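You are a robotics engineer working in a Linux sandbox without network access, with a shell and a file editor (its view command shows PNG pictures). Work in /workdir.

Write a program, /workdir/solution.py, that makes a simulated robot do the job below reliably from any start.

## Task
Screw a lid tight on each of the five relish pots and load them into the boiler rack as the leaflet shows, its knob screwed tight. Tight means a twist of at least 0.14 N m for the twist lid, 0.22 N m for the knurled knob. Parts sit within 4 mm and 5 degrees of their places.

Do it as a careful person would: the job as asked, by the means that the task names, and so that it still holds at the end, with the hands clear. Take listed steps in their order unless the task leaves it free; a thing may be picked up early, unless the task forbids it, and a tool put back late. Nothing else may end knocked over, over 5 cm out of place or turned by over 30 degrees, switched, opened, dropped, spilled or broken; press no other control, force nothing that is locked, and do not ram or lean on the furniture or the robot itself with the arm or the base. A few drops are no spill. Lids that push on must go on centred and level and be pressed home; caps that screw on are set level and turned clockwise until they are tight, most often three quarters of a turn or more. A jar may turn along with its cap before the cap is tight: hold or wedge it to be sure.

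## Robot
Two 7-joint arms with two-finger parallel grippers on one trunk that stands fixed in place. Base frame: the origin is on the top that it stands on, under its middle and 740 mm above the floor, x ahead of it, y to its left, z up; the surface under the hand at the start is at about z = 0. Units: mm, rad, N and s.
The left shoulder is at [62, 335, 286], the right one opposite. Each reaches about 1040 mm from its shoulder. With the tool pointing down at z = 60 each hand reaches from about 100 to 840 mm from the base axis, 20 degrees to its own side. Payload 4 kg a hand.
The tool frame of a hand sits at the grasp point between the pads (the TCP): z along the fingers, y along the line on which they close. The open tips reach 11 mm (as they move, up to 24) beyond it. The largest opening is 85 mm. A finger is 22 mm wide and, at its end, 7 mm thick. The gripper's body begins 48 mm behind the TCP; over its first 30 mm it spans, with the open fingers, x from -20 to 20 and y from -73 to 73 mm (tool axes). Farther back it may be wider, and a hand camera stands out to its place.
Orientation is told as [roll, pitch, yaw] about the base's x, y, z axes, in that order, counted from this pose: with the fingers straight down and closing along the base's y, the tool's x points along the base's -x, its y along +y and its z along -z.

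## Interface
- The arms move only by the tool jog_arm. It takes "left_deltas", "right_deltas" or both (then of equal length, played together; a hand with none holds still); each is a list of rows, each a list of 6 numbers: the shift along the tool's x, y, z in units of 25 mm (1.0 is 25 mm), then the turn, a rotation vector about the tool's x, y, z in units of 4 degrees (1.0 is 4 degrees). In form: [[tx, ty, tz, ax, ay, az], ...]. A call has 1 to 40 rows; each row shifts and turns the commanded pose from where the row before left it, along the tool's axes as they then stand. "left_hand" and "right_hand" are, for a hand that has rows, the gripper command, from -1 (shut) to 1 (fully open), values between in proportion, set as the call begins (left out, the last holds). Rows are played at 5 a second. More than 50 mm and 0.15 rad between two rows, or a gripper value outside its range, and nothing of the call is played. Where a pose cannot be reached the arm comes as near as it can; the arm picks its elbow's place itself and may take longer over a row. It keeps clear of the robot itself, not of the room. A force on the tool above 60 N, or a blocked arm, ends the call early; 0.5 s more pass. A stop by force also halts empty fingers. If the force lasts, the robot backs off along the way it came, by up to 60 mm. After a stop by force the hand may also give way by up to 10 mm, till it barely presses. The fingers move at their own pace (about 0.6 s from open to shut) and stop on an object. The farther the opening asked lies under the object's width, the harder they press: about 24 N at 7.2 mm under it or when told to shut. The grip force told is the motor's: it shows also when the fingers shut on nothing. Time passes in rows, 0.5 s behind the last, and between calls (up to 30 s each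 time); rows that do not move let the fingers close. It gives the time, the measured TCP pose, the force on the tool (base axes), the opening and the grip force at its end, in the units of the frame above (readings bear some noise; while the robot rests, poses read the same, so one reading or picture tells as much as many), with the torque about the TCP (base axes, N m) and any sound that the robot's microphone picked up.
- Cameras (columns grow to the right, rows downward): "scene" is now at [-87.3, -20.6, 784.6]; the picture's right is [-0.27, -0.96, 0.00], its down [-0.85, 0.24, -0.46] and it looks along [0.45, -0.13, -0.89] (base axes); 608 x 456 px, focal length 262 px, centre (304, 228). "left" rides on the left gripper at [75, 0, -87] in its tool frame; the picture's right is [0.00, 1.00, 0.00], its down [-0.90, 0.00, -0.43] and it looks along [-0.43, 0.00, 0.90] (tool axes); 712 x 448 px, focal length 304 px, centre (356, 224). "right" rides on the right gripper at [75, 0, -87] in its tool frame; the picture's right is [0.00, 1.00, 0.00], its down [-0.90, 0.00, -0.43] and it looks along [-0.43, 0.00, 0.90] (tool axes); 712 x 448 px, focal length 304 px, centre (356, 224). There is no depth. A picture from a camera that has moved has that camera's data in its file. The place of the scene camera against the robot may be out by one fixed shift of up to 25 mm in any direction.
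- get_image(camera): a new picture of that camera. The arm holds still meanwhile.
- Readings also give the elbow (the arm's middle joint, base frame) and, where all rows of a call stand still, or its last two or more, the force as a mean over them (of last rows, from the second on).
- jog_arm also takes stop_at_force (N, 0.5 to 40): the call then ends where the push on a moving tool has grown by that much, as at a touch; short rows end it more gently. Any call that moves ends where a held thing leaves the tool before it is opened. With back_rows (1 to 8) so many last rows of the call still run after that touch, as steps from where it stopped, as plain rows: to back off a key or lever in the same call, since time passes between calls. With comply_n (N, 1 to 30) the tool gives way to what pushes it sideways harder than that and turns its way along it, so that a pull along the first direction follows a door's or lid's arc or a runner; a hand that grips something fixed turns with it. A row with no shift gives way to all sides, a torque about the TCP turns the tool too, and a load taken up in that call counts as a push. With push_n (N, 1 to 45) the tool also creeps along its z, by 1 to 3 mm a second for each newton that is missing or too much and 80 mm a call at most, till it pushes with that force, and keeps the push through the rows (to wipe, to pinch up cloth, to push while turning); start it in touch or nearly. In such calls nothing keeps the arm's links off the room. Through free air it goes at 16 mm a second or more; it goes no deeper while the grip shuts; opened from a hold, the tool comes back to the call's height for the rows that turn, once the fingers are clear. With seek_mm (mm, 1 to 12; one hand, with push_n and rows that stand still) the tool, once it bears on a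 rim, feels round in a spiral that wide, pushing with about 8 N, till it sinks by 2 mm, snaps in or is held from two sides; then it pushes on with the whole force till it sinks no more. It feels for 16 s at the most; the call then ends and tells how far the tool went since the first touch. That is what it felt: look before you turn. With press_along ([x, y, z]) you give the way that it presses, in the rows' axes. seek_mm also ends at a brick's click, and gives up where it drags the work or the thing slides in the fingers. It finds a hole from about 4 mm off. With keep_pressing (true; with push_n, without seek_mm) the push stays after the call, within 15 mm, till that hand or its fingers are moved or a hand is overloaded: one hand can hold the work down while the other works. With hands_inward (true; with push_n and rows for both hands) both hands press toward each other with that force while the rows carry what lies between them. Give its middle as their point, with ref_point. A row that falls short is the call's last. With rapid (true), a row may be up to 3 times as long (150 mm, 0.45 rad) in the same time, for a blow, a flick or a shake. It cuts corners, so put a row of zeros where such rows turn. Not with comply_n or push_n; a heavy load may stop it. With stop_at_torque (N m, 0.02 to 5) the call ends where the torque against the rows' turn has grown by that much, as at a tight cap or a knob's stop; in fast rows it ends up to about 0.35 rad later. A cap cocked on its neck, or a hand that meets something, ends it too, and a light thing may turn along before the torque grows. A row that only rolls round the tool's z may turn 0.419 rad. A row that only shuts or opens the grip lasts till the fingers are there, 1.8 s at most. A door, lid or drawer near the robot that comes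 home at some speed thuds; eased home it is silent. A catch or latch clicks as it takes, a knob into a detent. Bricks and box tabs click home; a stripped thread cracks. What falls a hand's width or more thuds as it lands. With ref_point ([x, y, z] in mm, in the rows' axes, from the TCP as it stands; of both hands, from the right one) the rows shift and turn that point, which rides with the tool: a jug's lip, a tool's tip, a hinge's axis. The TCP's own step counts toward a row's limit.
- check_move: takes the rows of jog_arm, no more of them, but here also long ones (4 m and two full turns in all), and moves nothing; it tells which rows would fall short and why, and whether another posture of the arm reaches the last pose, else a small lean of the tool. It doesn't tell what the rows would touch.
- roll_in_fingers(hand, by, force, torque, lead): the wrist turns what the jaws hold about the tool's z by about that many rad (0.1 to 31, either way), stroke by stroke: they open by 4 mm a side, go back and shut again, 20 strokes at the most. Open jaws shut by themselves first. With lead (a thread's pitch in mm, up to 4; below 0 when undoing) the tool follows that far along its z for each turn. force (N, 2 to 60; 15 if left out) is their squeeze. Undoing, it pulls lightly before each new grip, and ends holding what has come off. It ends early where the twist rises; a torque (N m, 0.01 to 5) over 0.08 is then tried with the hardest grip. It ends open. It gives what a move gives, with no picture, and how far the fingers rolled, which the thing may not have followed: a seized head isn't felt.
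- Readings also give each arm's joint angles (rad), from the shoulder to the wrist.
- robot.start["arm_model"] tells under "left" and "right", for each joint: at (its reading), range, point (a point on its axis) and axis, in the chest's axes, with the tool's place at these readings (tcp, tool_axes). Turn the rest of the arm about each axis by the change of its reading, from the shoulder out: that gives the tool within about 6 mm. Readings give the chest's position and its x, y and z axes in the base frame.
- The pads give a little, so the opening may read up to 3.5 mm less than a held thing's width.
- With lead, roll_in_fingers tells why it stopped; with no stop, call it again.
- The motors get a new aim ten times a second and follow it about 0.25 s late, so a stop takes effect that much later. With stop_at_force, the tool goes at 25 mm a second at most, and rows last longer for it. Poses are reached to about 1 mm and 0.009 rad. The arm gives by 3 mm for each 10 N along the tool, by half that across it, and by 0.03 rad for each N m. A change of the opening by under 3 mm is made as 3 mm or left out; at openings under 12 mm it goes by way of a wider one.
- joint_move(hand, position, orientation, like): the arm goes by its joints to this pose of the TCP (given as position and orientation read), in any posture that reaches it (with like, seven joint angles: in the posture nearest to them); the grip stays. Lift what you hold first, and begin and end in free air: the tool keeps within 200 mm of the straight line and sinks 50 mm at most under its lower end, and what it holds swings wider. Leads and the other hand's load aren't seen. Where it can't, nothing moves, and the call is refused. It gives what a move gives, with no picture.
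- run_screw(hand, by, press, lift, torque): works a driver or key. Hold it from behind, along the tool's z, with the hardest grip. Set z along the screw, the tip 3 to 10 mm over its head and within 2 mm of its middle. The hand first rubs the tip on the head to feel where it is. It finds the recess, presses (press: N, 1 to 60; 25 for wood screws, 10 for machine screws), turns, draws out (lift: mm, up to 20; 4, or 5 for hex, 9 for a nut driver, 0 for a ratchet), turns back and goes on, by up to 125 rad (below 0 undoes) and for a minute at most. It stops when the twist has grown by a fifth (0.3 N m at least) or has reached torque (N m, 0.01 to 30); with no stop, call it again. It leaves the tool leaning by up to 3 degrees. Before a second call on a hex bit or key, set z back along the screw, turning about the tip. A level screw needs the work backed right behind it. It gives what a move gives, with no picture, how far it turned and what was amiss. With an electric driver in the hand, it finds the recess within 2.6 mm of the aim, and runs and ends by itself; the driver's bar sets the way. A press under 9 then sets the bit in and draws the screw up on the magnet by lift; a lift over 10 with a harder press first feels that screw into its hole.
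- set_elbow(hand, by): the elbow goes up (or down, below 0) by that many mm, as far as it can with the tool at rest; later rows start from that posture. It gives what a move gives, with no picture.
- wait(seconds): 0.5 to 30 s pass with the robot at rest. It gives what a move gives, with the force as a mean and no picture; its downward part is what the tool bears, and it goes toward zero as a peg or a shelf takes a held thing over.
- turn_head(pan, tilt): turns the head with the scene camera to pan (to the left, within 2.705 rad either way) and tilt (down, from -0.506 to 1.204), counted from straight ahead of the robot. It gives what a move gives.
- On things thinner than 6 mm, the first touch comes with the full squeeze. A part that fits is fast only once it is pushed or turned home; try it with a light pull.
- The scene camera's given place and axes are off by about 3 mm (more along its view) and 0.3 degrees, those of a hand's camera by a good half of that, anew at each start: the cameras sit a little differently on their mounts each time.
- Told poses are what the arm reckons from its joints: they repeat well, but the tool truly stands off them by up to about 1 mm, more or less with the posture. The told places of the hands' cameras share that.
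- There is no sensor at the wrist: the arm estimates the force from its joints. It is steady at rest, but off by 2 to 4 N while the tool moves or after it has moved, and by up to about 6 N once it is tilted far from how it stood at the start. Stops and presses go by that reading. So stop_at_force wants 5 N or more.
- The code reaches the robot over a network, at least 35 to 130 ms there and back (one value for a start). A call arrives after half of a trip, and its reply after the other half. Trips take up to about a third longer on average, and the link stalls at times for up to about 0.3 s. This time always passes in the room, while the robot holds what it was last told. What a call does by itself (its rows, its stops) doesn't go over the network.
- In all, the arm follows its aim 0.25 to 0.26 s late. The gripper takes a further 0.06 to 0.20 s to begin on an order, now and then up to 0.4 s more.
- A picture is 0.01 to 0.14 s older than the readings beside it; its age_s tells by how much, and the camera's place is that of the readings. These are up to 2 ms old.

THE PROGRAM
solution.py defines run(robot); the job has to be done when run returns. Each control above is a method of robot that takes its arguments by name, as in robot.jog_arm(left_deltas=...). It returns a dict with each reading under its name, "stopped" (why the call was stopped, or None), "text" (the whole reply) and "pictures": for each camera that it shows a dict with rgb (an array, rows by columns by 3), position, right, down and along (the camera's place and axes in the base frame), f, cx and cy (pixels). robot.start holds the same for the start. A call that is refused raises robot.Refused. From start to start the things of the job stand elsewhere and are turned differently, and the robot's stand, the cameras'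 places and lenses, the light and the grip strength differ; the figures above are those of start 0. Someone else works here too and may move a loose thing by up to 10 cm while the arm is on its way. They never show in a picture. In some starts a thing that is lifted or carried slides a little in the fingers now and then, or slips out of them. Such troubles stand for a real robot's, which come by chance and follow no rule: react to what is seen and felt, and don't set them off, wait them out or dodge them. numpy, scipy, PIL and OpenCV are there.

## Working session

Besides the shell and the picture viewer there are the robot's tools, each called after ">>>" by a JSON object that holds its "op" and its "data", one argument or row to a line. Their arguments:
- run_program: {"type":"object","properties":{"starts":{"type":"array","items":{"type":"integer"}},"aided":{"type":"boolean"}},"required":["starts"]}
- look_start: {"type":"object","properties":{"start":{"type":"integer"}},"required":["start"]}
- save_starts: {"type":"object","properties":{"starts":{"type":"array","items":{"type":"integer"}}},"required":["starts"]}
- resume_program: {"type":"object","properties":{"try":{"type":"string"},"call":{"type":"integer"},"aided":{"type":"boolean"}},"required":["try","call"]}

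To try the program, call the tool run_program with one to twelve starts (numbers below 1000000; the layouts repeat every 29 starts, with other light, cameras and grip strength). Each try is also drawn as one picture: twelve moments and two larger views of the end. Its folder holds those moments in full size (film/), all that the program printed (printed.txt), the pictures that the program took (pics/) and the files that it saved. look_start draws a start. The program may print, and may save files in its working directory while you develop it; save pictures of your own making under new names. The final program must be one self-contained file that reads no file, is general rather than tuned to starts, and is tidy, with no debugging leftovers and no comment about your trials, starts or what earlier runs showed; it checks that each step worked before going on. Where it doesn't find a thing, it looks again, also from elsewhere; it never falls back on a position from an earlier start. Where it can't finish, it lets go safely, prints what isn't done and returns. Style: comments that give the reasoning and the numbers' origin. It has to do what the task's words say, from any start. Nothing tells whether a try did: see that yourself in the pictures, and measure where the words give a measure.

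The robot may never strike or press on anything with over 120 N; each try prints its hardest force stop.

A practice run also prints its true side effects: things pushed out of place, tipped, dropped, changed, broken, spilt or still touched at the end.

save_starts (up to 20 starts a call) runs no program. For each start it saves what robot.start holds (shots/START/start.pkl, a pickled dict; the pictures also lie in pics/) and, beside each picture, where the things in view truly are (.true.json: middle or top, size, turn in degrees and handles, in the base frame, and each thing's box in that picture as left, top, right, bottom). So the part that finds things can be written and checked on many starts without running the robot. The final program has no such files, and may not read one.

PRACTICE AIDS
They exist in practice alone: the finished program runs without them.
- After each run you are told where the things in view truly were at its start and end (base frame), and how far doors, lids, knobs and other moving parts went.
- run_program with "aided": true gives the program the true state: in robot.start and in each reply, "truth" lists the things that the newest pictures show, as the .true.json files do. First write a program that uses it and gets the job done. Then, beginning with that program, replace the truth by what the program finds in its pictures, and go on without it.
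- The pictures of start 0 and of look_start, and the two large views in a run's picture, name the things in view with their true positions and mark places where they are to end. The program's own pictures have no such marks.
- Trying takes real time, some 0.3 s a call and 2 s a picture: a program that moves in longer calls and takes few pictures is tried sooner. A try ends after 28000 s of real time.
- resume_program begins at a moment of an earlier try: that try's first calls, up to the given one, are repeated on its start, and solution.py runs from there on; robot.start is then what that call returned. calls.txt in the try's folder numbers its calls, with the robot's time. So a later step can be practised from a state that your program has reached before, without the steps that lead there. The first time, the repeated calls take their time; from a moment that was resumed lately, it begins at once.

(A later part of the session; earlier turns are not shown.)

```bash
cd /workdir && cat mk.sh && wc -l src/* && cat src/1_model.py
```

```text
#!/bin/bash
# mk.sh truth|dev|final
cd /workdir
case $1 in
 truth) cat src/1_model.py src/2_truth.py src/3_room.py src/4_job.py src/9_dev.py > solution.py;;
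 dev) cat src/1_model.py src/2_eyes.py src/3_room.py src/4_job.py src/9_dev.py > solution.py;;
 final) cat src/1_model.py src/2_eyes.py src/3_room.py src/4_job.py > solution.py;;
esac
python -c "import solution"
  340 src/1_model.py
   81 src/2_truth.py
  101 src/3_room.py
  487 src/4_job.py
   60 src/9_dev.py
 1069 total
"""Load the boiler rack in the leaflet's order: divider, pots, lids, clamp disc, knob.

Lengths are in mm, angles in rad, and places in the base frame, with the table at z = 0.
The parts' sizes were measured in close pictures and with the fingers' opening.
"""
from dataclasses import dataclass
from math import acos, atan2, cos, pi, radians, sin, sqrt

import cv2
import numpy as np
from scipy.optimize import least_squares
from scipy.spatial.transform import Rotation

UP = np.array([0.0, 0.0, 1.0])


class Trouble(Exception):
    """A step did not go as it should; the message says how."""


def heading(angle):
    return np.array([cos(angle), sin(angle), 0.0])


def wrap(angle, period=2 * pi):
    return (angle + period / 2) % period - period / 2


def apart(a, b):
    """Distance between two places as seen from above."""
    return float(np.hypot(a[0] - b[0], a[1] - b[1]))


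def circle(radius, z, count):
    angles = np.arange(count) * 2 * pi / count
    return np.column_stack([radius * np.cos(angles), radius * np.sin(angles), np.full(count, z)])


# ---------------------------------------------------------------------------- the parts

@dataclass(frozen=True)
class Kind:
    name: str
    count: int
    solids: tuple        # stacked cylinders (radius, top) that enclose it
    width: float = 0.0   # what the opening reads when it is held
    tips: float = 0.0    # height of the fingertips over its foot when it is held

    @property
    def radius(self):
        return self.solids[0][0]

    @property
    def height(self):
        return self.solids[-1][1]


RACK = Kind("rack", 1, ((94, 4), (7, 103)))
# Taken by the hub, with the tips clear of the rings and the palm clear of the rack's stud.
DIVIDER = Kind("divider", 1, ((88, 29), (12.5, 52)), width=24, tips=33)
# Taken by the body, which ends 50 up, with the tips over the divider's rings.
POT = Kind("pot", 5, ((27, 68),), width=54, tips=33)
# The fingers thicken 5 mm over their tips; held so high, they pass over the neighbouring lids.
LID = Kind("lid", 5, ((26.5, 11),), width=52, tips=3.5)
DISC = Kind("disc", 1, ((69.5, 3), (13, 18)), width=26, tips=5)
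KNOB = Kind("knob", 1, ((18, 33),), width=36, tips=15)
KINDS = (RACK, DIVIDER, POT, LID, DISC, KNOB)

FIFTH = 2 * pi / 5
RING_ORBIT = 56.0              # from the divider's hub to the middle of a ring
RING_TO_HOLES = radians(-18)   # the leaflet shows the rings so far from the rack's straight rows of holes
PLATE_TOP, POST_TOP, STUD_TOP = 4.0, 75.0, 103.0
LID_STARTS, LID_HOME = 66.3, 63.3   # a lid's foot where its thread begins, and half a turn later
KNOB_STARTS = 100.7                 # the knob's foot where its thread begins
KNOB_PITCH = 1.25                   # M8


@dataclass(eq=False)
class Thing:
    kind: Kind
    foot: np.ndarray     # the middle of its underside
    angle: float = 0.0   # towards a ring (divider) or along a straight row of holes (rack)
    blur: float = 0.0    # how far off its place may be

    def ring(self, index):
        return self.foot + RING_ORBIT * heading(self.angle + index * FIFTH)


# ---------------------------------------------------------------------------- the arms

# From the robot's arm model: the shoulder, the three lengths from there to the TCP, and the
# distances from shoulder to wrist that the elbow's range leaves, less a margin.
SHOULDER = np.array([60.0, 330.0, 286.0])
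UPPER_ARM, FOREARM, HAND = 421.0, 314.0, 310.0
NEAREST, FARTHEST = 255.0, 722.0
WIDE_OPEN = 85.0
PAD_HALF_WIDTH = 11.0


def tip_reach(opening):
    """How far the fingertips lie beyond the TCP: they swing on 57 mm links, from 11 to 24."""
    return 10.7 + 0.96 * (sqrt(57.15 ** 2 - (opening / 2 - 4.9) ** 2) - 43)


@dataclass(frozen=True)
class Pose:
    """A tool pose whose fingers close level, so that a held thing stays upright.

    yaw is the heading of the camera's side; with lean the fingers point that way.
    """
    at: np.ndarray
    yaw: float
    lean: float = 0.0

    @property
    def axes(self):
        x = heading(self.yaw) * cos(self.lean) + UP * sin(self.lean)
        z = heading(self.yaw) * sin(self.lean) - UP * cos(self.lean)
        return np.column_stack([x, heading(self.yaw - pi / 2), z])

    def moved(self, shift):
        return Pose(self.at + shift, self.yaw, self.lean)

    def raised(self, by):
        return self.moved(UP * by)

    def level(self, z):
        return self.raised(z - self.at[2])


def holding(kind, foot, yaw, lean):
    """The pose in which the pads' middle line, 10 mm behind the tips, crosses the thing's axis."""
    crossing = foot + UP * (kind.tips + PAD_HALF_WIDTH * abs(sin(lean)) + 10 * cos(lean))
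    pose = Pose(crossing, yaw, lean)
    return pose.moved(-pose.axes[:, 2] * (tip_reach(kind.width) - 10))


def line(start, end, step=40.0):
    """Poses along a straight move, within a row's limits of 50 mm and 0.15 rad."""
    shift, turn, tilt = end.at - start.at, wrap(end.yaw - start.yaw), end.lean - start.lean
    count = int(max(np.linalg.norm(shift) / step, np.hypot(turn, tilt) / 0.125)) + 1
    return [Pose(start.at + shift * s, start.yaw + turn * s, start.lean + tilt * s)
            for s in np.arange(1, count + 1) / count]


def hand_spheres(opening):
    """Spheres (x, y, z, radius) in tool axes that stand for the fingers, body, camera and wrist."""
    tip, face = tip_reach(opening), opening / 2
    half = [(x, face + 3.5, tip - back, 3.5) for x in (-8, 0, 8) for back in (3.5, 12, 22, 33)]
    half += [(x, face + 9, tip - back, 5) for x in (-3, 3) for back in (10, 20, 30, 40)]
    half += [(x, face + out, tip - back, 8) for x in (-8, 8) for out, back in ((12, 44), (26, 50))]
    half += [(x, y, z, 13) for x in (-8, 8) for y in (20, 40, 60) for z in (-60, -80)]
    half += [(x, y, -92, 20) for x in (50, 78) for y in (10, 30)]
    middle = [(0, 0, -60, 13), (0, 0, -105, 40)] + [(0, 0, z, 46) for z in (-150, -200, -250, -HAND)]
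    return np.array(half + [(x, -y, z, r) for x, y, z, r in half] + middle, float)


@dataclass
class Load:
    thing: Thing
    offset: np.ndarray   # its foot in tool axes
    lean: float          # the tool's lean, with which it stands upright
    angle: float         # its angle less the tool's yaw


class Arm:
    def __init__(self, link, name):
        self.link, self.name = link, name
        self.side = 1 if name == "left" else -1
        self.shoulder = SHOULDER * [1, self.side, 1]
        self.load = None
        self.opening = WIDE_OPEN
        self.aim_at, self.aim_axes = self.at, self.axes

    def reading(self, name):
        return np.array(self.link.readings[f"{self.name}_{name}"], float)

    @property
    def at(self):
        return self.reading("position")

    @property
    def axes(self):
        return Rotation.from_euler("xyz", self.reading("orientation")).as_matrix() @ np.diag([-1.0, 1, -1])

    @property
    def width(self):
        return float(self.reading("grip_width"))

    @property
    def pose(self):
        """The commanded pose. The last joint's reading tells which way round the wrist is wound."""
        x = self.aim_axes[:, 0]
        roughly = self.azimuth(self.aim_at) - 0.7 * self.side * self.reading("joint angles")[6]
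        return Pose(self.aim_at, roughly + wrap(atan2(x[1], x[0]) - roughly), np.arcsin(x[2]))

    def azimuth(self, place):
        """The heading from the shoulder. With that yaw the last joint is in the middle of its range."""
        return atan2(place[1] - self.shoulder[1], place[0] - self.shoulder[0])

    def easiest(self, place, yaw, period):
        """Of the yaws that differ by the period, the one that twists the wrist least."""
        return self.azimuth(place) + wrap(yaw - self.azimuth(place), period)

    def joints(self, pose):
        """Elbow and wrist with the elbow straight up, or None if the pose is out of reach."""
        along = pose.axes[:, 2]
        wrist = pose.at - HAND * along
        span = np.linalg.norm(wrist - self.shoulder)
        if not NEAREST < span < FARTHEST or apart(wrist, self.shoulder) < 120:
            return None
        out = (wrist - self.shoulder) / span
        up = (UP - out * out[2]) / sqrt(1 - out[2] ** 2)
        ahead = (span ** 2 + UPPER_ARM ** 2 - FOREARM ** 2) / (2 * span)
        elbow = self.shoulder + out * ahead + up * sqrt(UPPER_ARM ** 2 - ahead ** 2)
        # The wrist bends by 2.04 rad at most.
        return (elbow, wrist) if (wrist - elbow) @ along > FOREARM * cos(1.98) else None

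    def spheres(self, pose, opening, load=None):
        """Spheres for the hand with its load and for the arm, or None if out of reach."""
        joints = self.joints(pose)
        if joints is None:
            return None
        hand = hand_spheres(opening)
        hand[:, :3] = pose.at + hand[:, :3] @ pose.axes.T
        if load:
            foot = pose.at + pose.axes @ load.offset
            radius, top = load.thing.kind.solids[0]
            rim = [circle(r - 3, z, int(r / 3)) for r in np.arange(radius, 10, -20) for z in (3, top)]
            rim = foot + np.vstack(rim)
            hand = np.vstack([hand, np.column_stack([rim, np.full(len(rim), 3)])])
        elbow, wrist = joints
        links = np.vstack([np.linspace((self.shoulder + elbow) / 2, elbow, 5), np.linspace(elbow, wrist, 7)])
        return hand, np.column_stack([links, np.full(len(links), 46)])

    def pose_for(self, foot, yaw):
        """The pose that puts the load's foot there."""
        pose = Pose(foot, yaw, self.load.lean)
        return pose.moved(-pose.axes @ self.load.offset)

    def load_foot(self):
        return self.at + self.axes @ self.load.offset

    def rows(self, poses):
        at, axes, rows = self.aim_at, self.aim_axes, []
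        for pose in poses:
            turn = Rotation.from_matrix(axes.T @ pose.axes).as_rotvec(degrees=True)
            rows.append([*(axes.T @ (pose.at - at) / 25), *(turn / 4)])
            at, axes = pose.at, pose.axes
        return np.array(rows).tolist()

    def play(self, rows, **options):
        """Play rows and keep track of the commanded pose. Returns why it stopped, or None."""
        stopped = self.link.call("jog_arm", **{f"{self.name}_deltas": rows}, **options)["stopped"]
        for row in np.array(rows):
            self.aim_at = self.aim_at + self.aim_axes @ row[:3] * 25
            self.aim_axes = self.aim_axes @ Rotation.from_rotvec(row[3:] * 4, degrees=True).as_matrix()
        # The tool scatters by half a mm round its aim, so a reading corrects the reckoned aim
        # only in part. After a stop or a larger miss the reading is all there is to go by.
        miss = Rotation.from_matrix(self.aim_axes.T @ self.axes).as_rotvec()
        lost = stopped or np.linalg.norm(self.at - self.aim_at) > 2 or np.linalg.norm(miss) > 0.02
        trust = 1.0 if lost else 0.3
        self.aim_at = self.aim_at + trust * (self.at - self.aim_at)
        self.aim_axes = self.aim_axes @ Rotation.from_rotvec(trust * miss).as_matrix()
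        return stopped

    def follow(self, poses):
        """Move through free air. Two rows of rest at the end let the next picture be still."""
        poses = poses + poses[-1:] * 2
        for first in range(0, len(poses), 40):
            stopped = self.play(self.rows(poses[first:first + 40]))
            if stopped:
                raise Trouble(f"the {self.name} arm {stopped}")

    def go(self, pose, step=30.0, within=4.0):
        """Move in a straight line, and correct until the tool is within so many mm."""
        for _ in range(4):
            self.follow(line(self.pose, pose, step))
            if np.linalg.norm(self.at - pose.at) < within:
                return
        if np.linalg.norm(self.at - pose.at) > 4:
            raise Trouble(f"the {self.name} hand did not get to its aim")

    def feel(self, pose):
        """Move until something is touched; 7 N is over the 4 N that the estimate may be off."""
        step = max(2.0, np.linalg.norm(pose.at - self.aim_at) / 38)
        return bool(self.play(self.rows(line(self.pose, pose, step)), stop_at_force=7))

    def spin(self, angle, per_row, **options):
        """Turn clockwise, as seen from above, about the tool's own axis."""
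        count = int(np.ceil(abs(angle) / per_row))
        return self.play([[0, 0, 0, 0, 0, float(np.degrees(angle)) / count / 4]] * count, **options)

    def press(self, force, **options):
        """Push straight down on the spot."""
        return self.play([[0] * 6] * 5, push_n=force, press_along=(-self.aim_axes[2]).tolist(), **options)

    def grip(self, opening):
        self.opening = opening
        self.play([[0] * 6] * 4, **{f"{self.name}_hand": 2 * opening / WIDE_OPEN - 1})

    def can_follow(self, poses):
        """Ask the robot, which also knows its own body and its present posture."""
        rows = self.rows(poses[:-1][::len(poses) // 39 + 1] + poses[-1:])
        return "every row is in reach" in self.link.call("check_move", **{f"{self.name}_deltas": rows})["text"]

    def lift_elbow(self):
        """Jogging lets the elbow stray sideways, towards the wall or the mast: bring it back up."""
        joints = self.joints(self.pose)
        if joints and np.linalg.norm(self.reading("elbow") - joints[0]) > 90:
            self.link.call("set_elbow", hand=self.name, by=300)
            self.aim_at, self.aim_axes = self.at, self.axes

    def unwind(self, pose):
        """Go by the joints to an upright pose, with the elbow up and the wrist untwisted."""
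        elbow, wrist = self.joints(pose)
        upper, fore = (elbow - self.shoulder) / UPPER_ARM, (wrist - elbow) / FOREARM
        raised, bent = atan2(upper @ heading(pose.yaw), upper[2]), acos(upper @ fore)
        self.link.call("joint_move", hand=self.name, position=pose.at.tolist(),
                       orientation=[0, 0, wrap(pose.yaw + pi)],
                       like=[-self.side * pose.yaw, raised, 0, bent, 0, pi - raised - bent, 0])
        self.aim_at, self.aim_axes = self.at, self.axes


class Link:
    """The robot and its newest readings."""

    def __init__(self, robot):
        self.robot, self.readings = robot, robot.start

    def call(self, control, **arguments):
        try:
            reply = getattr(self.robot, control)(**arguments)
        except self.robot.Refused as refusal:
            raise Trouble(f"{control} was refused: {refusal}") from refusal
        if "left_position" in reply:
            self.readings = reply
        return reply
```

```bash
cd /workdir && cat src/2_truth.py src/3_room.py
```

```text
NAMES={'boiler rack':RACK,'ring divider':DIVIDER,'relish pot':POT,'twist lid':LID,'clamp disc':DISC,'knurled knob':KNOB}
def true_things(truth):
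    out=[]
    for t in truth:
        if t['name'] in NAMES:
            k=NAMES[t['name']]; foot=np.array([*t['centre'][:2],t['foot_top_z'][0]],float); a=radians(t['yaw'])
            if k is DIVIDER: a-=pi/2; foot-=6.3*heading(a)
            out.append(Thing(k,foot,a)); out[-1].tilt=t['tilt']
    return out
class Table:
    def __init__(s,lo,hi):
        s.lo,s.hi=lo,hi
        s.edges=[(heading(0),hi[0]),(heading(pi/2),hi[1]),(heading(pi),-lo[0]),(heading(-pi/2),-lo[1])]
    def grid(s,step,margin):
        return np.array([(x,y,0.) for x in np.arange(s.lo[0]+margin,s.hi[0]-margin,step) for y in np.arange(s.lo[1]+margin,s.hi[1]-margin,step)])
@dataclass
class Leaflet:
    front: np.ndarray
    back: np.ndarray
    def distance(self,P):
        d=P-self.front; behind=d@self.back; side=np.abs(d@np.cross(UP,self.back))-210
        faces=np.stack([side,np.maximum(behind-193,d[:,2]*0.5-behind*0.866),d[:,2]-265])
        return np.maximum(faces.max(0),np.linalg.norm(np.maximum(faces[:2],0),axis=0)*(faces[:2].max(0)>0)-1e9*(faces[:2].max(0)<=0))
class Eyes:
    def __init__(s,link,room): s.link,s.room=link,room
    def shot(s,cam):
        o=s.link.call('get_image',camera=cam); p=dict(o['pictures'][cam]); p['truth']=o['truth']; return p
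    def from_head(s,pan,tilt):
        s.link.call('turn_head',pan=pan,tilt=tilt); return s.shot('scene')
    def from_hand(s,arm): return s.shot(arm.name)
    def map_room(s,pics):
        X,Y=np.meshgrid(np.arange(-500,1400,10.),np.arange(-1000,1000,10.),indexing='ij'); P=np.stack([X,Y,0*X],-1); m=np.zeros(X.shape)
        for c in pics:
            d=P-np.array(c['position']); z=np.maximum(d@np.array(c['along']),1)
            u=(c['cx']+c['f']*(d@np.array(c['right']))/z).astype('f4'); v=(c['cy']+c['f']*(d@np.array(c['down']))/z).astype('f4')
            im=cv2.remap(np.ascontiguousarray(c['rgb']),u,v,cv2.INTER_LINEAR).astype(float)+1
            m+=(im[...,2]/im[...,1]<0.8)&(im[...,0]/im[...,1]<1.28)&(im[...,1]>80)
            for t in c['truth']:
                if t['name']=='leaflet' and t['size'][0]==420 and np.hypot(*t['centre'][:2])<750 and t['centre'][0]>300:
                    b=heading(radians(t['yaw'])+pi/2); s.room.leaflet=Leaflet(np.array([*t['centre'][:2],0])-96*b,b)
            s.update(c)
        m=cv2.morphologyEx((m>0).astype('u1'),cv2.MORPH_OPEN,np.ones((5,5)))
        n,lab,st,_=cv2.connectedComponentsWithStats(m); k=1+np.argmax(st[1:,4]); m=lab==k
        xs=X[:,0][m.sum(1)>20]; ys=Y[0][m.sum(0)>20]
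        s.room.table=Table((xs.min(),ys.min()),(xs.max(),ys.max())); print('table',s.room.table.lo,s.room.table.hi,s.room.leaflet)
    def update(s,pic):
        seen=[t for t in true_things(pic['truth']) if t.foot[2]<2]
        for t in seen:
            k=[o for o in s.room.known(t.kind) if apart(o.foot,t.foot)<30]
            if k: k[0].foot,k[0].angle=t.foot,t.angle
            else:
                s.room.loose.append(t)
                old=[o for o in s.room.known(t.kind) if all(apart(o.foot,q.foot)>30 for q in seen)]
                if len(s.room.known(t.kind,s.room.loose+s.room.loaded))>t.kind.count and old: s.room.loose.remove(min(old,key=lambda o:apart(o.foot,t.foot)))
    def near(s,pic,kind,foot,d):
        k=[t for t in true_things(pic['truth']) if t.kind is kind and apart(t.foot,foot)<d]
        return min(k,key=lambda t:np.linalg.norm(t.foot-foot)) if k else None
    def measure(s,pic,thing):
        t=s.near(pic,thing.kind,thing.foot,25)
        if t and t.tilt<10: thing.foot,thing.angle=t.foot*[1,1,0],t.angle; return True
    def confirm(s,pic,thing): return s.near(pic,thing.kind,thing.foot,3) is not None
    def calibrate(s,*a): pass
    def measure_load(s,pic,arm):
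        t=s.near(pic,arm.load.thing.kind,arm.load_foot(),30)
        if not t: return False
        d=t.foot-arm.load_foot()
        print('LOAD',t.kind.name,d.round(1),'tilt',t.tilt,'ang',round(np.degrees(wrap(t.angle-arm.pose.yaw-arm.load.angle)),1))
        if np.linalg.norm(d)>1.8: arm.load.offset=arm.axes.T@(t.foot-arm.at)*[1,0,1]
        return t.tilt<4 and (d[2]>-4 or t.kind is not LID)
    def measure_rack(s,pic,rack,divider):
        t=s.near(pic,RACK,rack.foot,130)
        if t: rack.foot,rack.angle=t.foot,t.angle
        if divider:
            t=s.near(pic,DIVIDER,rack.foot,30)
            if t: divider.foot,divider.angle=rack.foot+UP*4,divider.angle+wrap(t.angle-divider.angle,FIFTH)
        return True
    def measure_pot(s,pic,pot):
        t=s.near(pic,POT,pot.foot,20)
        if t: pot.foot=t.foot
        return bool(t)

# ---------------------------------------------------------------------------- the room

# The mast as the hand cameras show it: a foot with a plate on it, and a pole that leans back.
MAST_FOOT = ((0, 0, 52, 118), (50, 0, 38, 118))
MAST_POLE = np.column_stack([np.linspace((0, 0, 110), (-130, 0, 760), 24), np.full(24, 30)])
FIXED_MARGIN = 12.0   # kept, over and above, from what is not a part: these places are known less well


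def cylinder_gap(spheres, cylinders):
    """The least gap between spheres and cylinders (x, y, radius, top) that stand on the table."""
    if not len(cylinders):
        return np.inf
    cylinders = np.asarray(cylinders, float)
    out = np.linalg.norm(spheres[:, None, :2] - cylinders[:, :2], axis=2) - cylinders[:, 2]
    over = spheres[:, None, 2] - cylinders[:, 3]
    gap = np.where((out > 0) & (over > 0), np.hypot(out, over), np.maximum(out, over))
    return (gap - spheres[:, 3:]).min()


def sphere_gap(a, b):
    return (np.linalg.norm(a[:, None, :3] - b[:, :3], axis=2) - a[:, 3:] - b[:, 3]).min()


class Room:
    """What is known of the surroundings, and the ways through them."""

    def __init__(self, arms):
        self.arms = arms
        self.table = self.leaflet = None
        self.loose = []    # things on the table, the rack among them
        self.loaded = []   # things in the rack
        self.parked = {}   # the spheres of each arm in its parking place

    def known(self, kind, things=None):
        return [thing for thing in (self.loose if things is None else things) if thing.kind is kind]

    def gap(self, arm, poses, opening, load=None, ignore=()):
        """The least room that the arm has in these poses, with the other arm parked."""
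        bodies = [arm.spheres(pose, opening, load) for pose in poses]
        if any(body is None for body in bodies):
            return -np.inf
        hand, links = (np.vstack(part) for part in zip(*bodies))
        whole = np.vstack([hand, links])
        parts = [(*thing.foot[:2], radius, thing.foot[2] + top)
                 for thing in self.loose + self.loaded if thing not in ignore
                 for radius, top in thing.kind.solids]
        bases = [(*other.shoulder[:2], 48, 335) for other in self.arms]
        fixed = [cylinder_gap(hand, [*MAST_FOOT, *bases]), sphere_gap(whole, MAST_POLE)]
        fixed += [sphere_gap(whole, spheres) for other, spheres in self.parked.items() if other is not arm]
        if self.leaflet:
            fixed.append((self.leaflet.distance(whole[:, :3]) - whole[:, 3]).min())
            fixed.append(self.wall_gap(np.vstack([hand, links[links[:, 2] > 520]])))
        return min(cylinder_gap(hand, parts), min(fixed) - FIXED_MARGIN)

    def wall_gap(self, spheres):
        """The wall stands at least 30 mm behind that edge of the table which lies behind the leaflet."""
        normal, limit = max(self.table.edges, key=lambda edge: edge[0] @ self.leaflet.back)
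        return (limit + 30 - spheres[:, :3] @ normal - spheres[:, 3]).min()

    def ways(self, arm, goal, step):
        """Clear ways up, across and down to the goal, the low and direct ones first.

        The way across is even in azimuth, distance and twist as seen from the shoulder, which
        keeps it in reach and never winds the wrist past its stop.
        """
        def polar(pose, z):
            azimuth = arm.azimuth(pose.at)
            return np.array([azimuth, apart(pose.at, arm.shoulder), z, pose.yaw - azimuth, pose.lean])

        def cartesian(azimuth, distance, z, twist, lean):
            return Pose(arm.shoulder + distance * heading(azimuth), azimuth + twist, lean).level(z)

        start = arm.pose
        opening = arm.load.thing.kind.width if arm.load else arm.opening
        lowest = max(start.at[2], goal.at[2])
        for z in [lowest, *np.arange(lowest + 35, 440, 35)]:
            first, last = polar(start, z), polar(goal, z)
            for detour in (None, 330, 480, 190):
                corners = [first, last]
                if detour:
                    corners[1:1] = [np.where([0, 1, 0, 0, 0], detour, corner) for corner in corners]
                across = [start.level(z)]
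                for a, b in zip(corners, corners[1:]):
                    pieces = int(max(abs(b[0] - a[0]) / 0.3, abs(b[3] - a[3]) / 1.2)) + 1
                    for corner in np.linspace(a, b, pieces + 1)[1:]:
                        across += line(across[-1], cartesian(*corner), step)
                up, down = line(start, across[0], step), line(across[-1], goal, step)
                if (self.gap(arm, across, opening, arm.load) > 8
                        and self.gap(arm, up + down, opening, arm.load) > -FIXED_MARGIN / 2):
                    yield up + across[1:] + down

    def free_places(self, thing):
        """Places on the table with room round them for the thing and a hand, and how much room."""
        places = self.table.grid(25, margin=thing.kind.radius + 30)
        others = [(*other.foot[:2], other.kind.radius) for other in self.loose if other is not thing]
        others = np.array(others + [(*arm.shoulder[:2], 48) for arm in self.arms] + [(20, 0, 70)])
        room = (np.linalg.norm(places[:, None, :2] - others[:, :2], axis=2) - others[:, 2]).min(axis=1)
        room = np.minimum(room, self.leaflet.distance(places)) - thing.kind.radius
        return [(place, space) for place, space in zip(places, room) if space > 20]
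```

```bash
cd /workdir && cat src/4_job.py
```

```text
# ---------------------------------------------------------------------------- the job

LEANS = np.radians([0, -10, 12, -20, 24, 34, 42, 50, 58, 65])   # tried in turn until a thing is in reach
LOOK_BACK = 130.0   # from so far behind a grasp the hand camera shows the largest part whole
SPARE = 16.0        # the fingers come down so much wider than the thing


@dataclass
class Grasp:
    arm: Arm
    pose: Pose
    merit: float


class Job:
    def __init__(self, robot):
        self.link = Link(robot)
        self.arms = [Arm(self.link, "left"), Arm(self.link, "right")]
        self.room = Room(self.arms)
        self.eyes = Eyes(self.link, self.room)
        self.parking = {}
        self.rack = self.divider = self.disc = None
        self.pots = {}     # by the number of their ring
        self.lidded = set()

    def steps(self):
        return ([("finding the parts", self.begin), ("the divider", self.set_divider)]
                + [(f"pot {n + 1}", self.set_pot) for n in range(POT.count)]
                + [(f"lid {n + 1}", self.set_lid) for n in range(LID.count)]
                + [("the clamp disc", self.set_disc), ("the knob", self.set_knob)])

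    # ------------------------------------------------------------------ moving about

    def travel(self, arm, goal):
        """Park the other arm, then take a clear way to the goal."""
        for other in self.arms:
            if other is not arm and other in self.parking:
                self.park(other)
        self.take_way(arm, goal)

    def take_way(self, arm, goal):
        for _, way in zip(range(6), self.room.ways(arm, goal, 28.0 if arm.load else 40.0)):
            if arm.can_follow(way):
                arm.follow(way)
                arm.lift_elbow()
                return arm.go(goal) if np.linalg.norm(arm.at - goal.at) > 4 else None
        raise Trouble(f"no clear way for the {arm.name} arm")

    def park(self, arm):
        if np.linalg.norm(arm.at - self.parking[arm].at) > 10:
            self.take_way(arm, self.parking[arm])

    @staticmethod
    def aloft(arm, outward, distance=380.0, lean=0.0):
        """A pose high over the leaflet, so many degrees to the arm's own side."""
        azimuth = arm.side * radians(outward)
        return Pose(arm.shoulder + distance * heading(azimuth), azimuth, lean).level(400)

    # ------------------------------------------------------------------ finding things

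    def begin(self):
        """Find the table, the leaflet and the parts, and true up the hand cameras on the rack."""
        for arm in self.arms:
            # Straight up first; turned inwards, the hand is then clear of a wall on either side.
            arm.go(arm.pose.level(400))
        for arm in sorted(self.arms, key=lambda arm: arm.side * arm.at[1], reverse=True):
            arm.unwind(self.aloft(arm, -10))
        pictures = [self.eyes.from_head(pan, 1.15) for pan in (-0.6, 0.6, 0.0)]
        for arm in self.arms:
            pictures.append(self.eyes.from_hand(arm))
            arm.go(self.aloft(arm, -10, 560, radians(35)))
            pictures.append(self.eyes.from_hand(arm))
            arm.go(self.aloft(arm, -10))
        self.eyes.map_room(pictures)
        for arm in self.arms:
            poses = [self.aloft(arm, outward) for outward in (25, 10, 0, -10, -20)]
            self.parking[arm] = next(
                (pose for pose in poses if self.room.wall_gap(np.vstack(arm.spheres(pose, WIDE_OPEN)[0])) > 60),
                poses[-1])
            self.room.parked[arm] = np.vstack(arm.spheres(self.parking[arm], WIDE_OPEN))[::3] + [0, 0, 0, 15]
        self.search(KINDS)
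        for arm in self.arms:
            self.true_up(arm)
        if not self.rack:
            raise Trouble("the rack is out of reach")

    def search(self, kinds):
        """Look from further places until all the parts of these kinds are accounted for."""
        def complete():
            things = self.room.loose + self.room.loaded
            return all(len(self.room.known(kind, things)) >= kind.count for kind in kinds)

        views = [(outward, distance, lean) for distance, lean in ((420, 0), (600, 25), (280, 0), (760, 45))
                 for outward in (-40, 30, -10, -75)]
        for view in views:
            for arm in self.arms:
                if complete():
                    return
                pose = self.aloft(arm, view[0], view[1], radians(view[2])).level(330)
                if self.room.gap(arm, [pose], WIDE_OPEN) > 10:
                    self.travel(arm, pose)
                    self.eyes.update(self.eyes.from_hand(arm))

    def true_up(self, arm):
        """Look at the rack from two opposite sides: the camera's own error changes sign between them."""
        pictures = []
        for _ in range(5):
            if not self.room.known(RACK):
                self.search([RACK])
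            if not self.room.known(RACK):
                raise Trouble("no rack in sight")
            rack = self.room.known(RACK)[0]
            twist = radians(80 if pictures else -80)
            pose = Pose(rack.foot + UP * 175, arm.azimuth(rack.foot) + twist)
            if self.room.gap(arm, [pose], WIDE_OPEN) < 10:
                return
            self.travel(arm, pose)
            picture = self.eyes.from_hand(arm)
            self.eyes.update(picture)
            if rack not in self.room.loose or apart(rack.foot, pose.at) > 12 and pictures:
                pictures = []
            elif self.eyes.measure(picture, rack):
                self.rack = rack
                pictures.append(picture)
            if len(pictures) == 2:
                return self.eyes.calibrate(arm, pictures, rack)
        raise Trouble("could not measure the rack")

    # ------------------------------------------------------------------ picking up and putting down

    def room_at(self, arm, pose, opening, ignore):
        """The least gap on the way straight down to a pose."""
        return self.room.gap(arm, [pose.raised(z) for z in (0, 20, 50, 90)], opening, ignore=ignore)

    def grasp(self, arm, thing, foot, lean):
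        """The roomiest grasp with this lean on the thing at that place, or None."""
        grasps = []
        for twist in range(-45, 46, 15) if lean else range(-105, 106, 15):
            pose = holding(thing.kind, foot, arm.azimuth(foot) + radians(twist), lean)
            if arm.joints(pose):
                gap = min(self.room_at(arm, pose, thing.kind.width + SPARE, [thing]),
                          self.room.gap(arm, [self.looking(pose)], WIDE_OPEN, ignore=[thing]) - 8)
                # Room beyond 14 mm is no gain; twist, lean and a long reach all cost accuracy.
                merit = min(gap, 14) - 0.04 * abs(twist) - 15 * abs(lean) - 0.01 * apart(foot, arm.shoulder)
                if gap > 2:
                    grasps.append(Grasp(arm, pose, merit))
        return max(grasps, key=lambda grasp: grasp.merit, default=None)

    @staticmethod
    def looking(pose):
        return pose.moved(-LOOK_BACK * pose.axes[:, 2])

    def plan(self, thing, serves):
        """A grasp for the thing, and a place to set it down first if no hand can take it straight in.

        serves(arm, lean) tells whether a hand that holds it so can put it into the rack.
        """
        grasps = []
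        for arm in self.arms:
            found = (self.grasp(arm, thing, thing.foot, lean) for lean in LEANS)
            grasps += [grasp for _, grasp in zip(range(2), filter(None, found))]
        grasps.sort(key=lambda grasp: -grasp.merit)
        for grasp in grasps:
            if serves(grasp.arm, grasp.pose.lean):
                return grasp, None
        takers = [arm for arm in self.arms if serves(arm, 0.0)]
        for grasp in grasps:
            place = self.resting_place(thing, grasp.arm, grasp.pose.lean, takers)
            if place:
                return grasp, place
        raise Trouble(f"the {thing.kind.name} cannot be brought to the rack")

    def resting_place(self, thing, arm, lean, takers):
        """A free place and yaw where this hand can set the thing down and one of the takers take it."""
        def cost(entry):
            return apart(entry[0], thing.foot) + apart(entry[0], self.rack.foot) - 4 * min(entry[1], 60)

        def well_in_reach(taker, place):
            return 300 < apart(place, taker.shoulder) < 650

        for place, _ in sorted(self.room.free_places(thing), key=cost):
            if any(well_in_reach(taker, place) for taker in takers):
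                giving = self.grasp(arm, thing, place, lean)
                if giving and any(self.grasp(taker, thing, place, 0.0) for taker in takers):
                    return place, giving.pose.yaw
        return None

    def fetch(self, kind, serves):
        """Get a thing of that kind into a hand that can put it into the rack; returns that hand."""
        near = self.rack.foot
        for _ in range(8):
            if not self.room.known(kind):
                self.search([kind])
            if not self.room.known(kind):
                raise Trouble(f"no {kind.name} in sight")
            thing = min(self.room.known(kind), key=lambda thing: apart(thing.foot, near))
            near = thing.foot
            grasp, stopover = self.plan(thing, serves)
            if self.pick(grasp, thing):
                if not stopover:
                    return grasp.arm
                self.put_down(grasp.arm, *stopover)
                near = thing.foot
        raise Trouble(f"could not get hold of a {kind.name}")

    def pick(self, grasp, thing):
        """Look, grasp and lift. False if the thing was not where it was thought to be."""
        arm, kind, expected = grasp.arm, thing.kind, thing.foot
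        if arm.opening < WIDE_OPEN:
            arm.grip(WIDE_OPEN)
        self.travel(arm, self.looking(grasp.pose))
        picture = self.eyes.from_hand(arm)
        self.eyes.update(picture)
        if thing not in self.room.loose or apart(thing.foot, expected) > 20:
            return False
        if not self.eyes.measure(picture, thing):
            self.room.loose.remove(thing)
            return False
        pose = holding(kind, thing.foot, grasp.pose.yaw, grasp.pose.lean)
        if self.room_at(arm, pose, kind.width + SPARE, [thing]) < 1:
            return False
        # One more look with the tips just over it, since someone may have moved it meanwhile.
        arm.go(pose.level(arm.at[2]), within=8)
        arm.grip(kind.width + SPARE)
        arm.go(pose.raised(kind.height - kind.tips + 14), within=0.8)
        picture = self.eyes.from_hand(arm)
        if not self.eyes.confirm(picture, thing) or (arm.feel(pose) and arm.feel(pose)):
            arm.go(pose.raised(LOOK_BACK * 0.7))
            return False
        arm.grip(0)
        if abs(arm.width - kind.width) > 3.5:
            arm.grip(kind.width + SPARE)
            arm.go(pose.raised(LOOK_BACK * 0.7))
            return False
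        # The pads have drawn it to the middle between them.
        offset = arm.axes.T @ (thing.foot - arm.at) * [1, 0, 1]
        arm.load = Load(thing, offset, pose.lean, thing.angle - pose.yaw)
        self.room.loose.remove(thing)
        arm.go(pose.raised(40), step=10)
        return True

    def check_hold(self, arm):
        """Take a picture and allow for any sliding in the fingers; returns the picture."""
        picture = self.eyes.from_hand(arm)
        if abs(arm.width - arm.load.thing.kind.width) > 3.5 or not self.eyes.measure_load(picture, arm):
            raise Trouble(f"the {arm.load.thing.kind.name} has slipped in the fingers")
        return picture

    def put_down(self, arm, place, yaw):
        self.travel(arm, arm.pose_for(place + UP * 40, yaw))
        arm.go(arm.pose_for(place + UP * 22, yaw))
        for _ in range(3):
            if not arm.feel(arm.pose_for(place - UP * 4, yaw)) or arm.load_foot()[2] < 3:
                break
        thing = self.let_go(arm, SPARE)
        thing.foot[2], thing.blur = 0.0, 3.0
        self.room.loose.append(thing)
        arm.go(arm.pose.raised(90))

    @staticmethod
    def let_go(arm, spare):
        thing = arm.load.thing
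        thing.foot, thing.angle = arm.load_foot(), arm.pose.yaw + arm.load.angle
        arm.load = None
        arm.grip(thing.kind.width + spare)
        return thing

    # ------------------------------------------------------------------ work at the rack

    def reaches(self, arm, kind, foot, yaws, lean=0.0):
        """Whether the hand has room to hold a thing at this seat, and over it, in all these yaws."""
        poses = [holding(kind, foot, yaw, lean) for yaw in yaws]
        poses += [pose.level(205) for pose in poses]
        return self.room.gap(arm, poses, kind.width + SPARE, ignore=[self.rack, *self.room.loaded]) > 3

    def bring(self, arm, aim, height, back=0.0):
        """Carry the load over its seat, and measure the rack and the hold there.

        aim() gives the seat and the yaw from what is known of the rack; so does this call.
        """
        for _ in range(4):
            seat, yaw = aim()
            self.travel(arm, arm.pose_for(seat, yaw).level(height).moved(-back * heading(yaw)))
            picture = self.check_hold(arm)
            if self.eyes.measure_rack(picture, self.rack, self.divider) and apart(aim()[0], seat) < 10:
                return picture
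        raise Trouble("could not measure the rack")

    def insert(self, arm, seat, yaw, entry):
        """Lower the load to its seat. entry is the height of its foot where it could first catch."""
        arm.go(arm.pose_for(seat, yaw).level(arm.at[2]), within=8)
        arm.go(arm.pose_for(seat, yaw).raised(entry - seat[2] + 7), within=0.6)
        for attempt in range(4):
            arm.feel(arm.pose.raised(seat[2] - 3 - arm.load_foot()[2]))
            if arm.load_foot()[2] < seat[2] + 2.5:
                return
            if attempt < 3:
                arm.press(8, seek_mm=3 + attempt)
        raise Trouble(f"the {arm.load.thing.kind.name} does not go down to its seat")

    def leave(self, arm, spare):
        """Let go of the seated load and draw back; returns it and a picture of the rack."""
        thing = self.let_go(arm, spare)
        self.room.loaded.append(thing)
        arm.go(arm.pose.level(185))
        return thing, self.eyes.from_hand(arm)

    def set_divider(self):
        def serves(arm, lean):
            yaws = arm.azimuth(self.rack.foot) + np.array([-FIFTH, 0, FIFTH]) / 2
            return self.reaches(arm, DIVIDER, self.rack.foot + UP * PLATE_TOP, yaws, lean)

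        def aim():
            yaw = arm.easiest(self.rack.foot, self.rack.angle + RING_TO_HOLES - arm.load.angle, FIFTH)
            return self.rack.foot + UP * PLATE_TOP, yaw

        arm = self.fetch(DIVIDER, serves)
        self.bring(arm, aim, 190)
        self.insert(arm, *aim(), entry=STUD_TOP - 10)
        self.divider, picture = self.leave(arm, SPARE)
        self.eyes.measure_rack(picture, self.rack, self.divider)

    def set_pot(self):
        def seat(arm, ring):
            # Only fingers that close across the ring's spoke fit between the post and the other pots.
            foot = self.divider.ring(ring)
            return foot, arm.easiest(foot, self.divider.angle + ring * FIFTH, pi)

        def rings(arm):
            seats = {ring: seat(arm, ring) for ring in range(5) if ring not in self.pots}
            return [ring for ring, (foot, yaw) in seats.items() if self.reaches(arm, POT, foot, [yaw])]

        arm = self.fetch(POT, lambda arm, lean: not lean and rings(arm))
        other = self.arms[arm is self.arms[0]]
        ring = min(rings(arm), key=lambda ring: ring in rings(other))
        self.bring(arm, lambda: seat(arm, ring), 190)
        self.insert(arm, *seat(arm, ring), entry=PLATE_TOP + 29)
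        self.pots[ring], picture = self.leave(arm, 7)
        self.eyes.measure_pot(picture, self.pots[ring])

    def set_lid(self):
        stroke = radians(170)   # the thread is half a turn long

        def seat(arm, ring):
            # The stroke is centred on the arm's reach and ends with the fingers between the other pots.
            foot = self.pots[ring].foot * [1, 1, 0] + UP * LID_STARTS
            end = arm.easiest(foot, self.divider.angle + ring * FIFTH + stroke / 2, pi / 2) - stroke / 2
            return foot, end + stroke

        def rings(arm):
            seats = {ring: seat(arm, ring) for ring in self.pots if ring not in self.lidded}
            return [ring for ring, (foot, yaw) in seats.items()
                    if self.reaches(arm, LID, foot, yaw - np.linspace(0, stroke, 5))]

        arm = self.fetch(LID, lambda arm, lean: not lean and rings(arm))
        other = self.arms[arm is self.arms[0]]
        ring = min(rings(arm), key=lambda ring: ring in rings(other))
        picture = self.bring(arm, lambda: seat(arm, ring), 205)
        self.eyes.measure_pot(picture, self.pots[ring])
        self.insert(arm, *seat(arm, ring), entry=PLATE_TOP + POT.height)
        arm.press(6)
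        arm.spin(stroke, radians(8), push_n=6)
        arm.play([[0, 0, -0.07, 0, 0, 0]])
        lid = self.let_go(arm, 7)
        self.room.loaded.append(lid)
        self.lidded.add(ring)
        self.tighten_lid(arm, lid)

    def tighten_lid(self, arm, lid):
        """Finish with the fingertips pressed on the lid.

        A pot spins in its ring at about 0.0125 N m for each newton that presses it down, so it
        takes more push than the pads can give by friction. 25 N holds it up to 0.3 N m.
        """
        opening = 34.0
        top = LID_HOME + LID.height + tip_reach(opening)
        over = Pose(lid.foot, arm.azimuth(lid.foot) + radians(40)).level(top + 14)
        arm.go(arm.pose.level(top + 14))
        arm.grip(opening)
        for _ in range(3):
            arm.go(over)
            arm.go(over.level(top + 5), within=0.8)
            arm.feel(over.level(top - 4))
            arm.press(25)
            tight = arm.spin(radians(70), radians(3), push_n=25, stop_at_torque=0.17)
            if tight:
                arm.spin(radians(12), radians(3), push_n=25)
            arm.play([[0, 0, -0.3, 0, 0, 0]] * 3)
            if tight:
                return arm.go(arm.pose.level(150))
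        raise Trouble("a lid does not get tight")

    def set_disc(self):
        def serves(arm, lean):
            return self.reaches(arm, DISC, self.rack.foot + UP * POST_TOP, [arm.azimuth(self.rack.foot)], lean)

        def aim():
            return self.rack.foot + UP * POST_TOP, arm.azimuth(self.rack.foot)

        arm = self.fetch(DISC, serves)
        # The disc hides what is under it, so the look is taken from beside the stud.
        self.bring(arm, aim, 175, back=-115 if arm.load.lean > 0.3 else 95)
        self.insert(arm, *aim(), entry=STUD_TOP)
        self.disc, picture = self.leave(arm, SPARE)

    def set_knob(self):
        stroke = radians(225)   # five of the knob's eight flats, so that each grip meets two

        def serves(arm, lean):
            yaws = arm.azimuth(self.rack.foot) + np.linspace(-stroke, stroke, 7) / 2
            return not lean and self.reaches(arm, KNOB, self.rack.foot + UP * (POST_TOP + DISC.height), yaws)

        def aim():
            return self.rack.foot + UP * KNOB_STARTS, arm.azimuth(self.rack.foot) + stroke / 2

        arm = self.fetch(KNOB, serves)
        self.bring(arm, aim, 195)
        self.insert(arm, *aim(), entry=STUD_TOP)
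        arm.press(5)
        arm.spin(stroke, radians(8), push_n=5)
        # A light pull meets the rack's weight only if the thread has taken.
        seated = arm.pose
        if not arm.feel(seated.raised(7)):
            raise Trouble("the knob's thread has not taken")
        arm.go(seated)
        knob = self.let_go(arm, 12)
        self.room.loaded.append(knob)
        start = Pose(seated.at, seated.yaw + stroke)
        for count in range(14):
            arm.spin(arm.pose.yaw - start.yaw, radians(20))
            arm.lift_elbow()
            arm.go(start.raised(-count * KNOB_PITCH * stroke / (2 * pi)))
            arm.grip(0)
            tight = arm.spin(stroke, radians(10), stop_at_torque=0.3)
            if tight:
                arm.spin(radians(5), radians(1.5))
            arm.grip(KNOB.width + 12)
            if tight:
                return arm.go(arm.pose.level(200))
        raise Trouble("the knob does not get tight")

    # ------------------------------------------------------------------ when a step fails

    def recover(self):
        """Empty the hands safely and raise them; a thing that fell is looked for anew."""
        for arm in self.arms:
            if arm.load and arm.width < arm.load.thing.kind.width - 8:
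                arm.load = None
            if arm.at[2] < 185:
                arm.go(arm.pose.level(185))
            if arm.load:
                place = self.resting_place(arm.load.thing, arm, arm.load.lean, self.arms)
                if not place:
                    raise Trouble(f"no free place for the {arm.load.thing.kind.name}")
                self.put_down(arm, *place)
            elif arm in self.parking and arm.at[2] < 390:
                arm.grip(WIDE_OPEN)
                self.eyes.update(self.eyes.from_hand(arm))

    def attempt(self, name, step):
        for _ in range(5):
            try:
                step()
                return True
            except Trouble as trouble:
                print(f"{name}: {trouble}")
            try:
                self.recover()
            except Trouble as trouble:
                print(f"{name}: {trouble}")
        return False

    def finish(self):
        for arm in self.parking:
            try:
                self.park(arm)
            except Trouble as trouble:
                print(f"drawing back: {trouble}")


def run(robot):
    job = Job(robot)
    steps = job.steps()
    while steps and job.attempt(*steps[0]):
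        steps.pop(0)
    job.finish()
    print("Not done: " + ", ".join(name for name, _ in steps) if steps else "The rack is loaded.")
```

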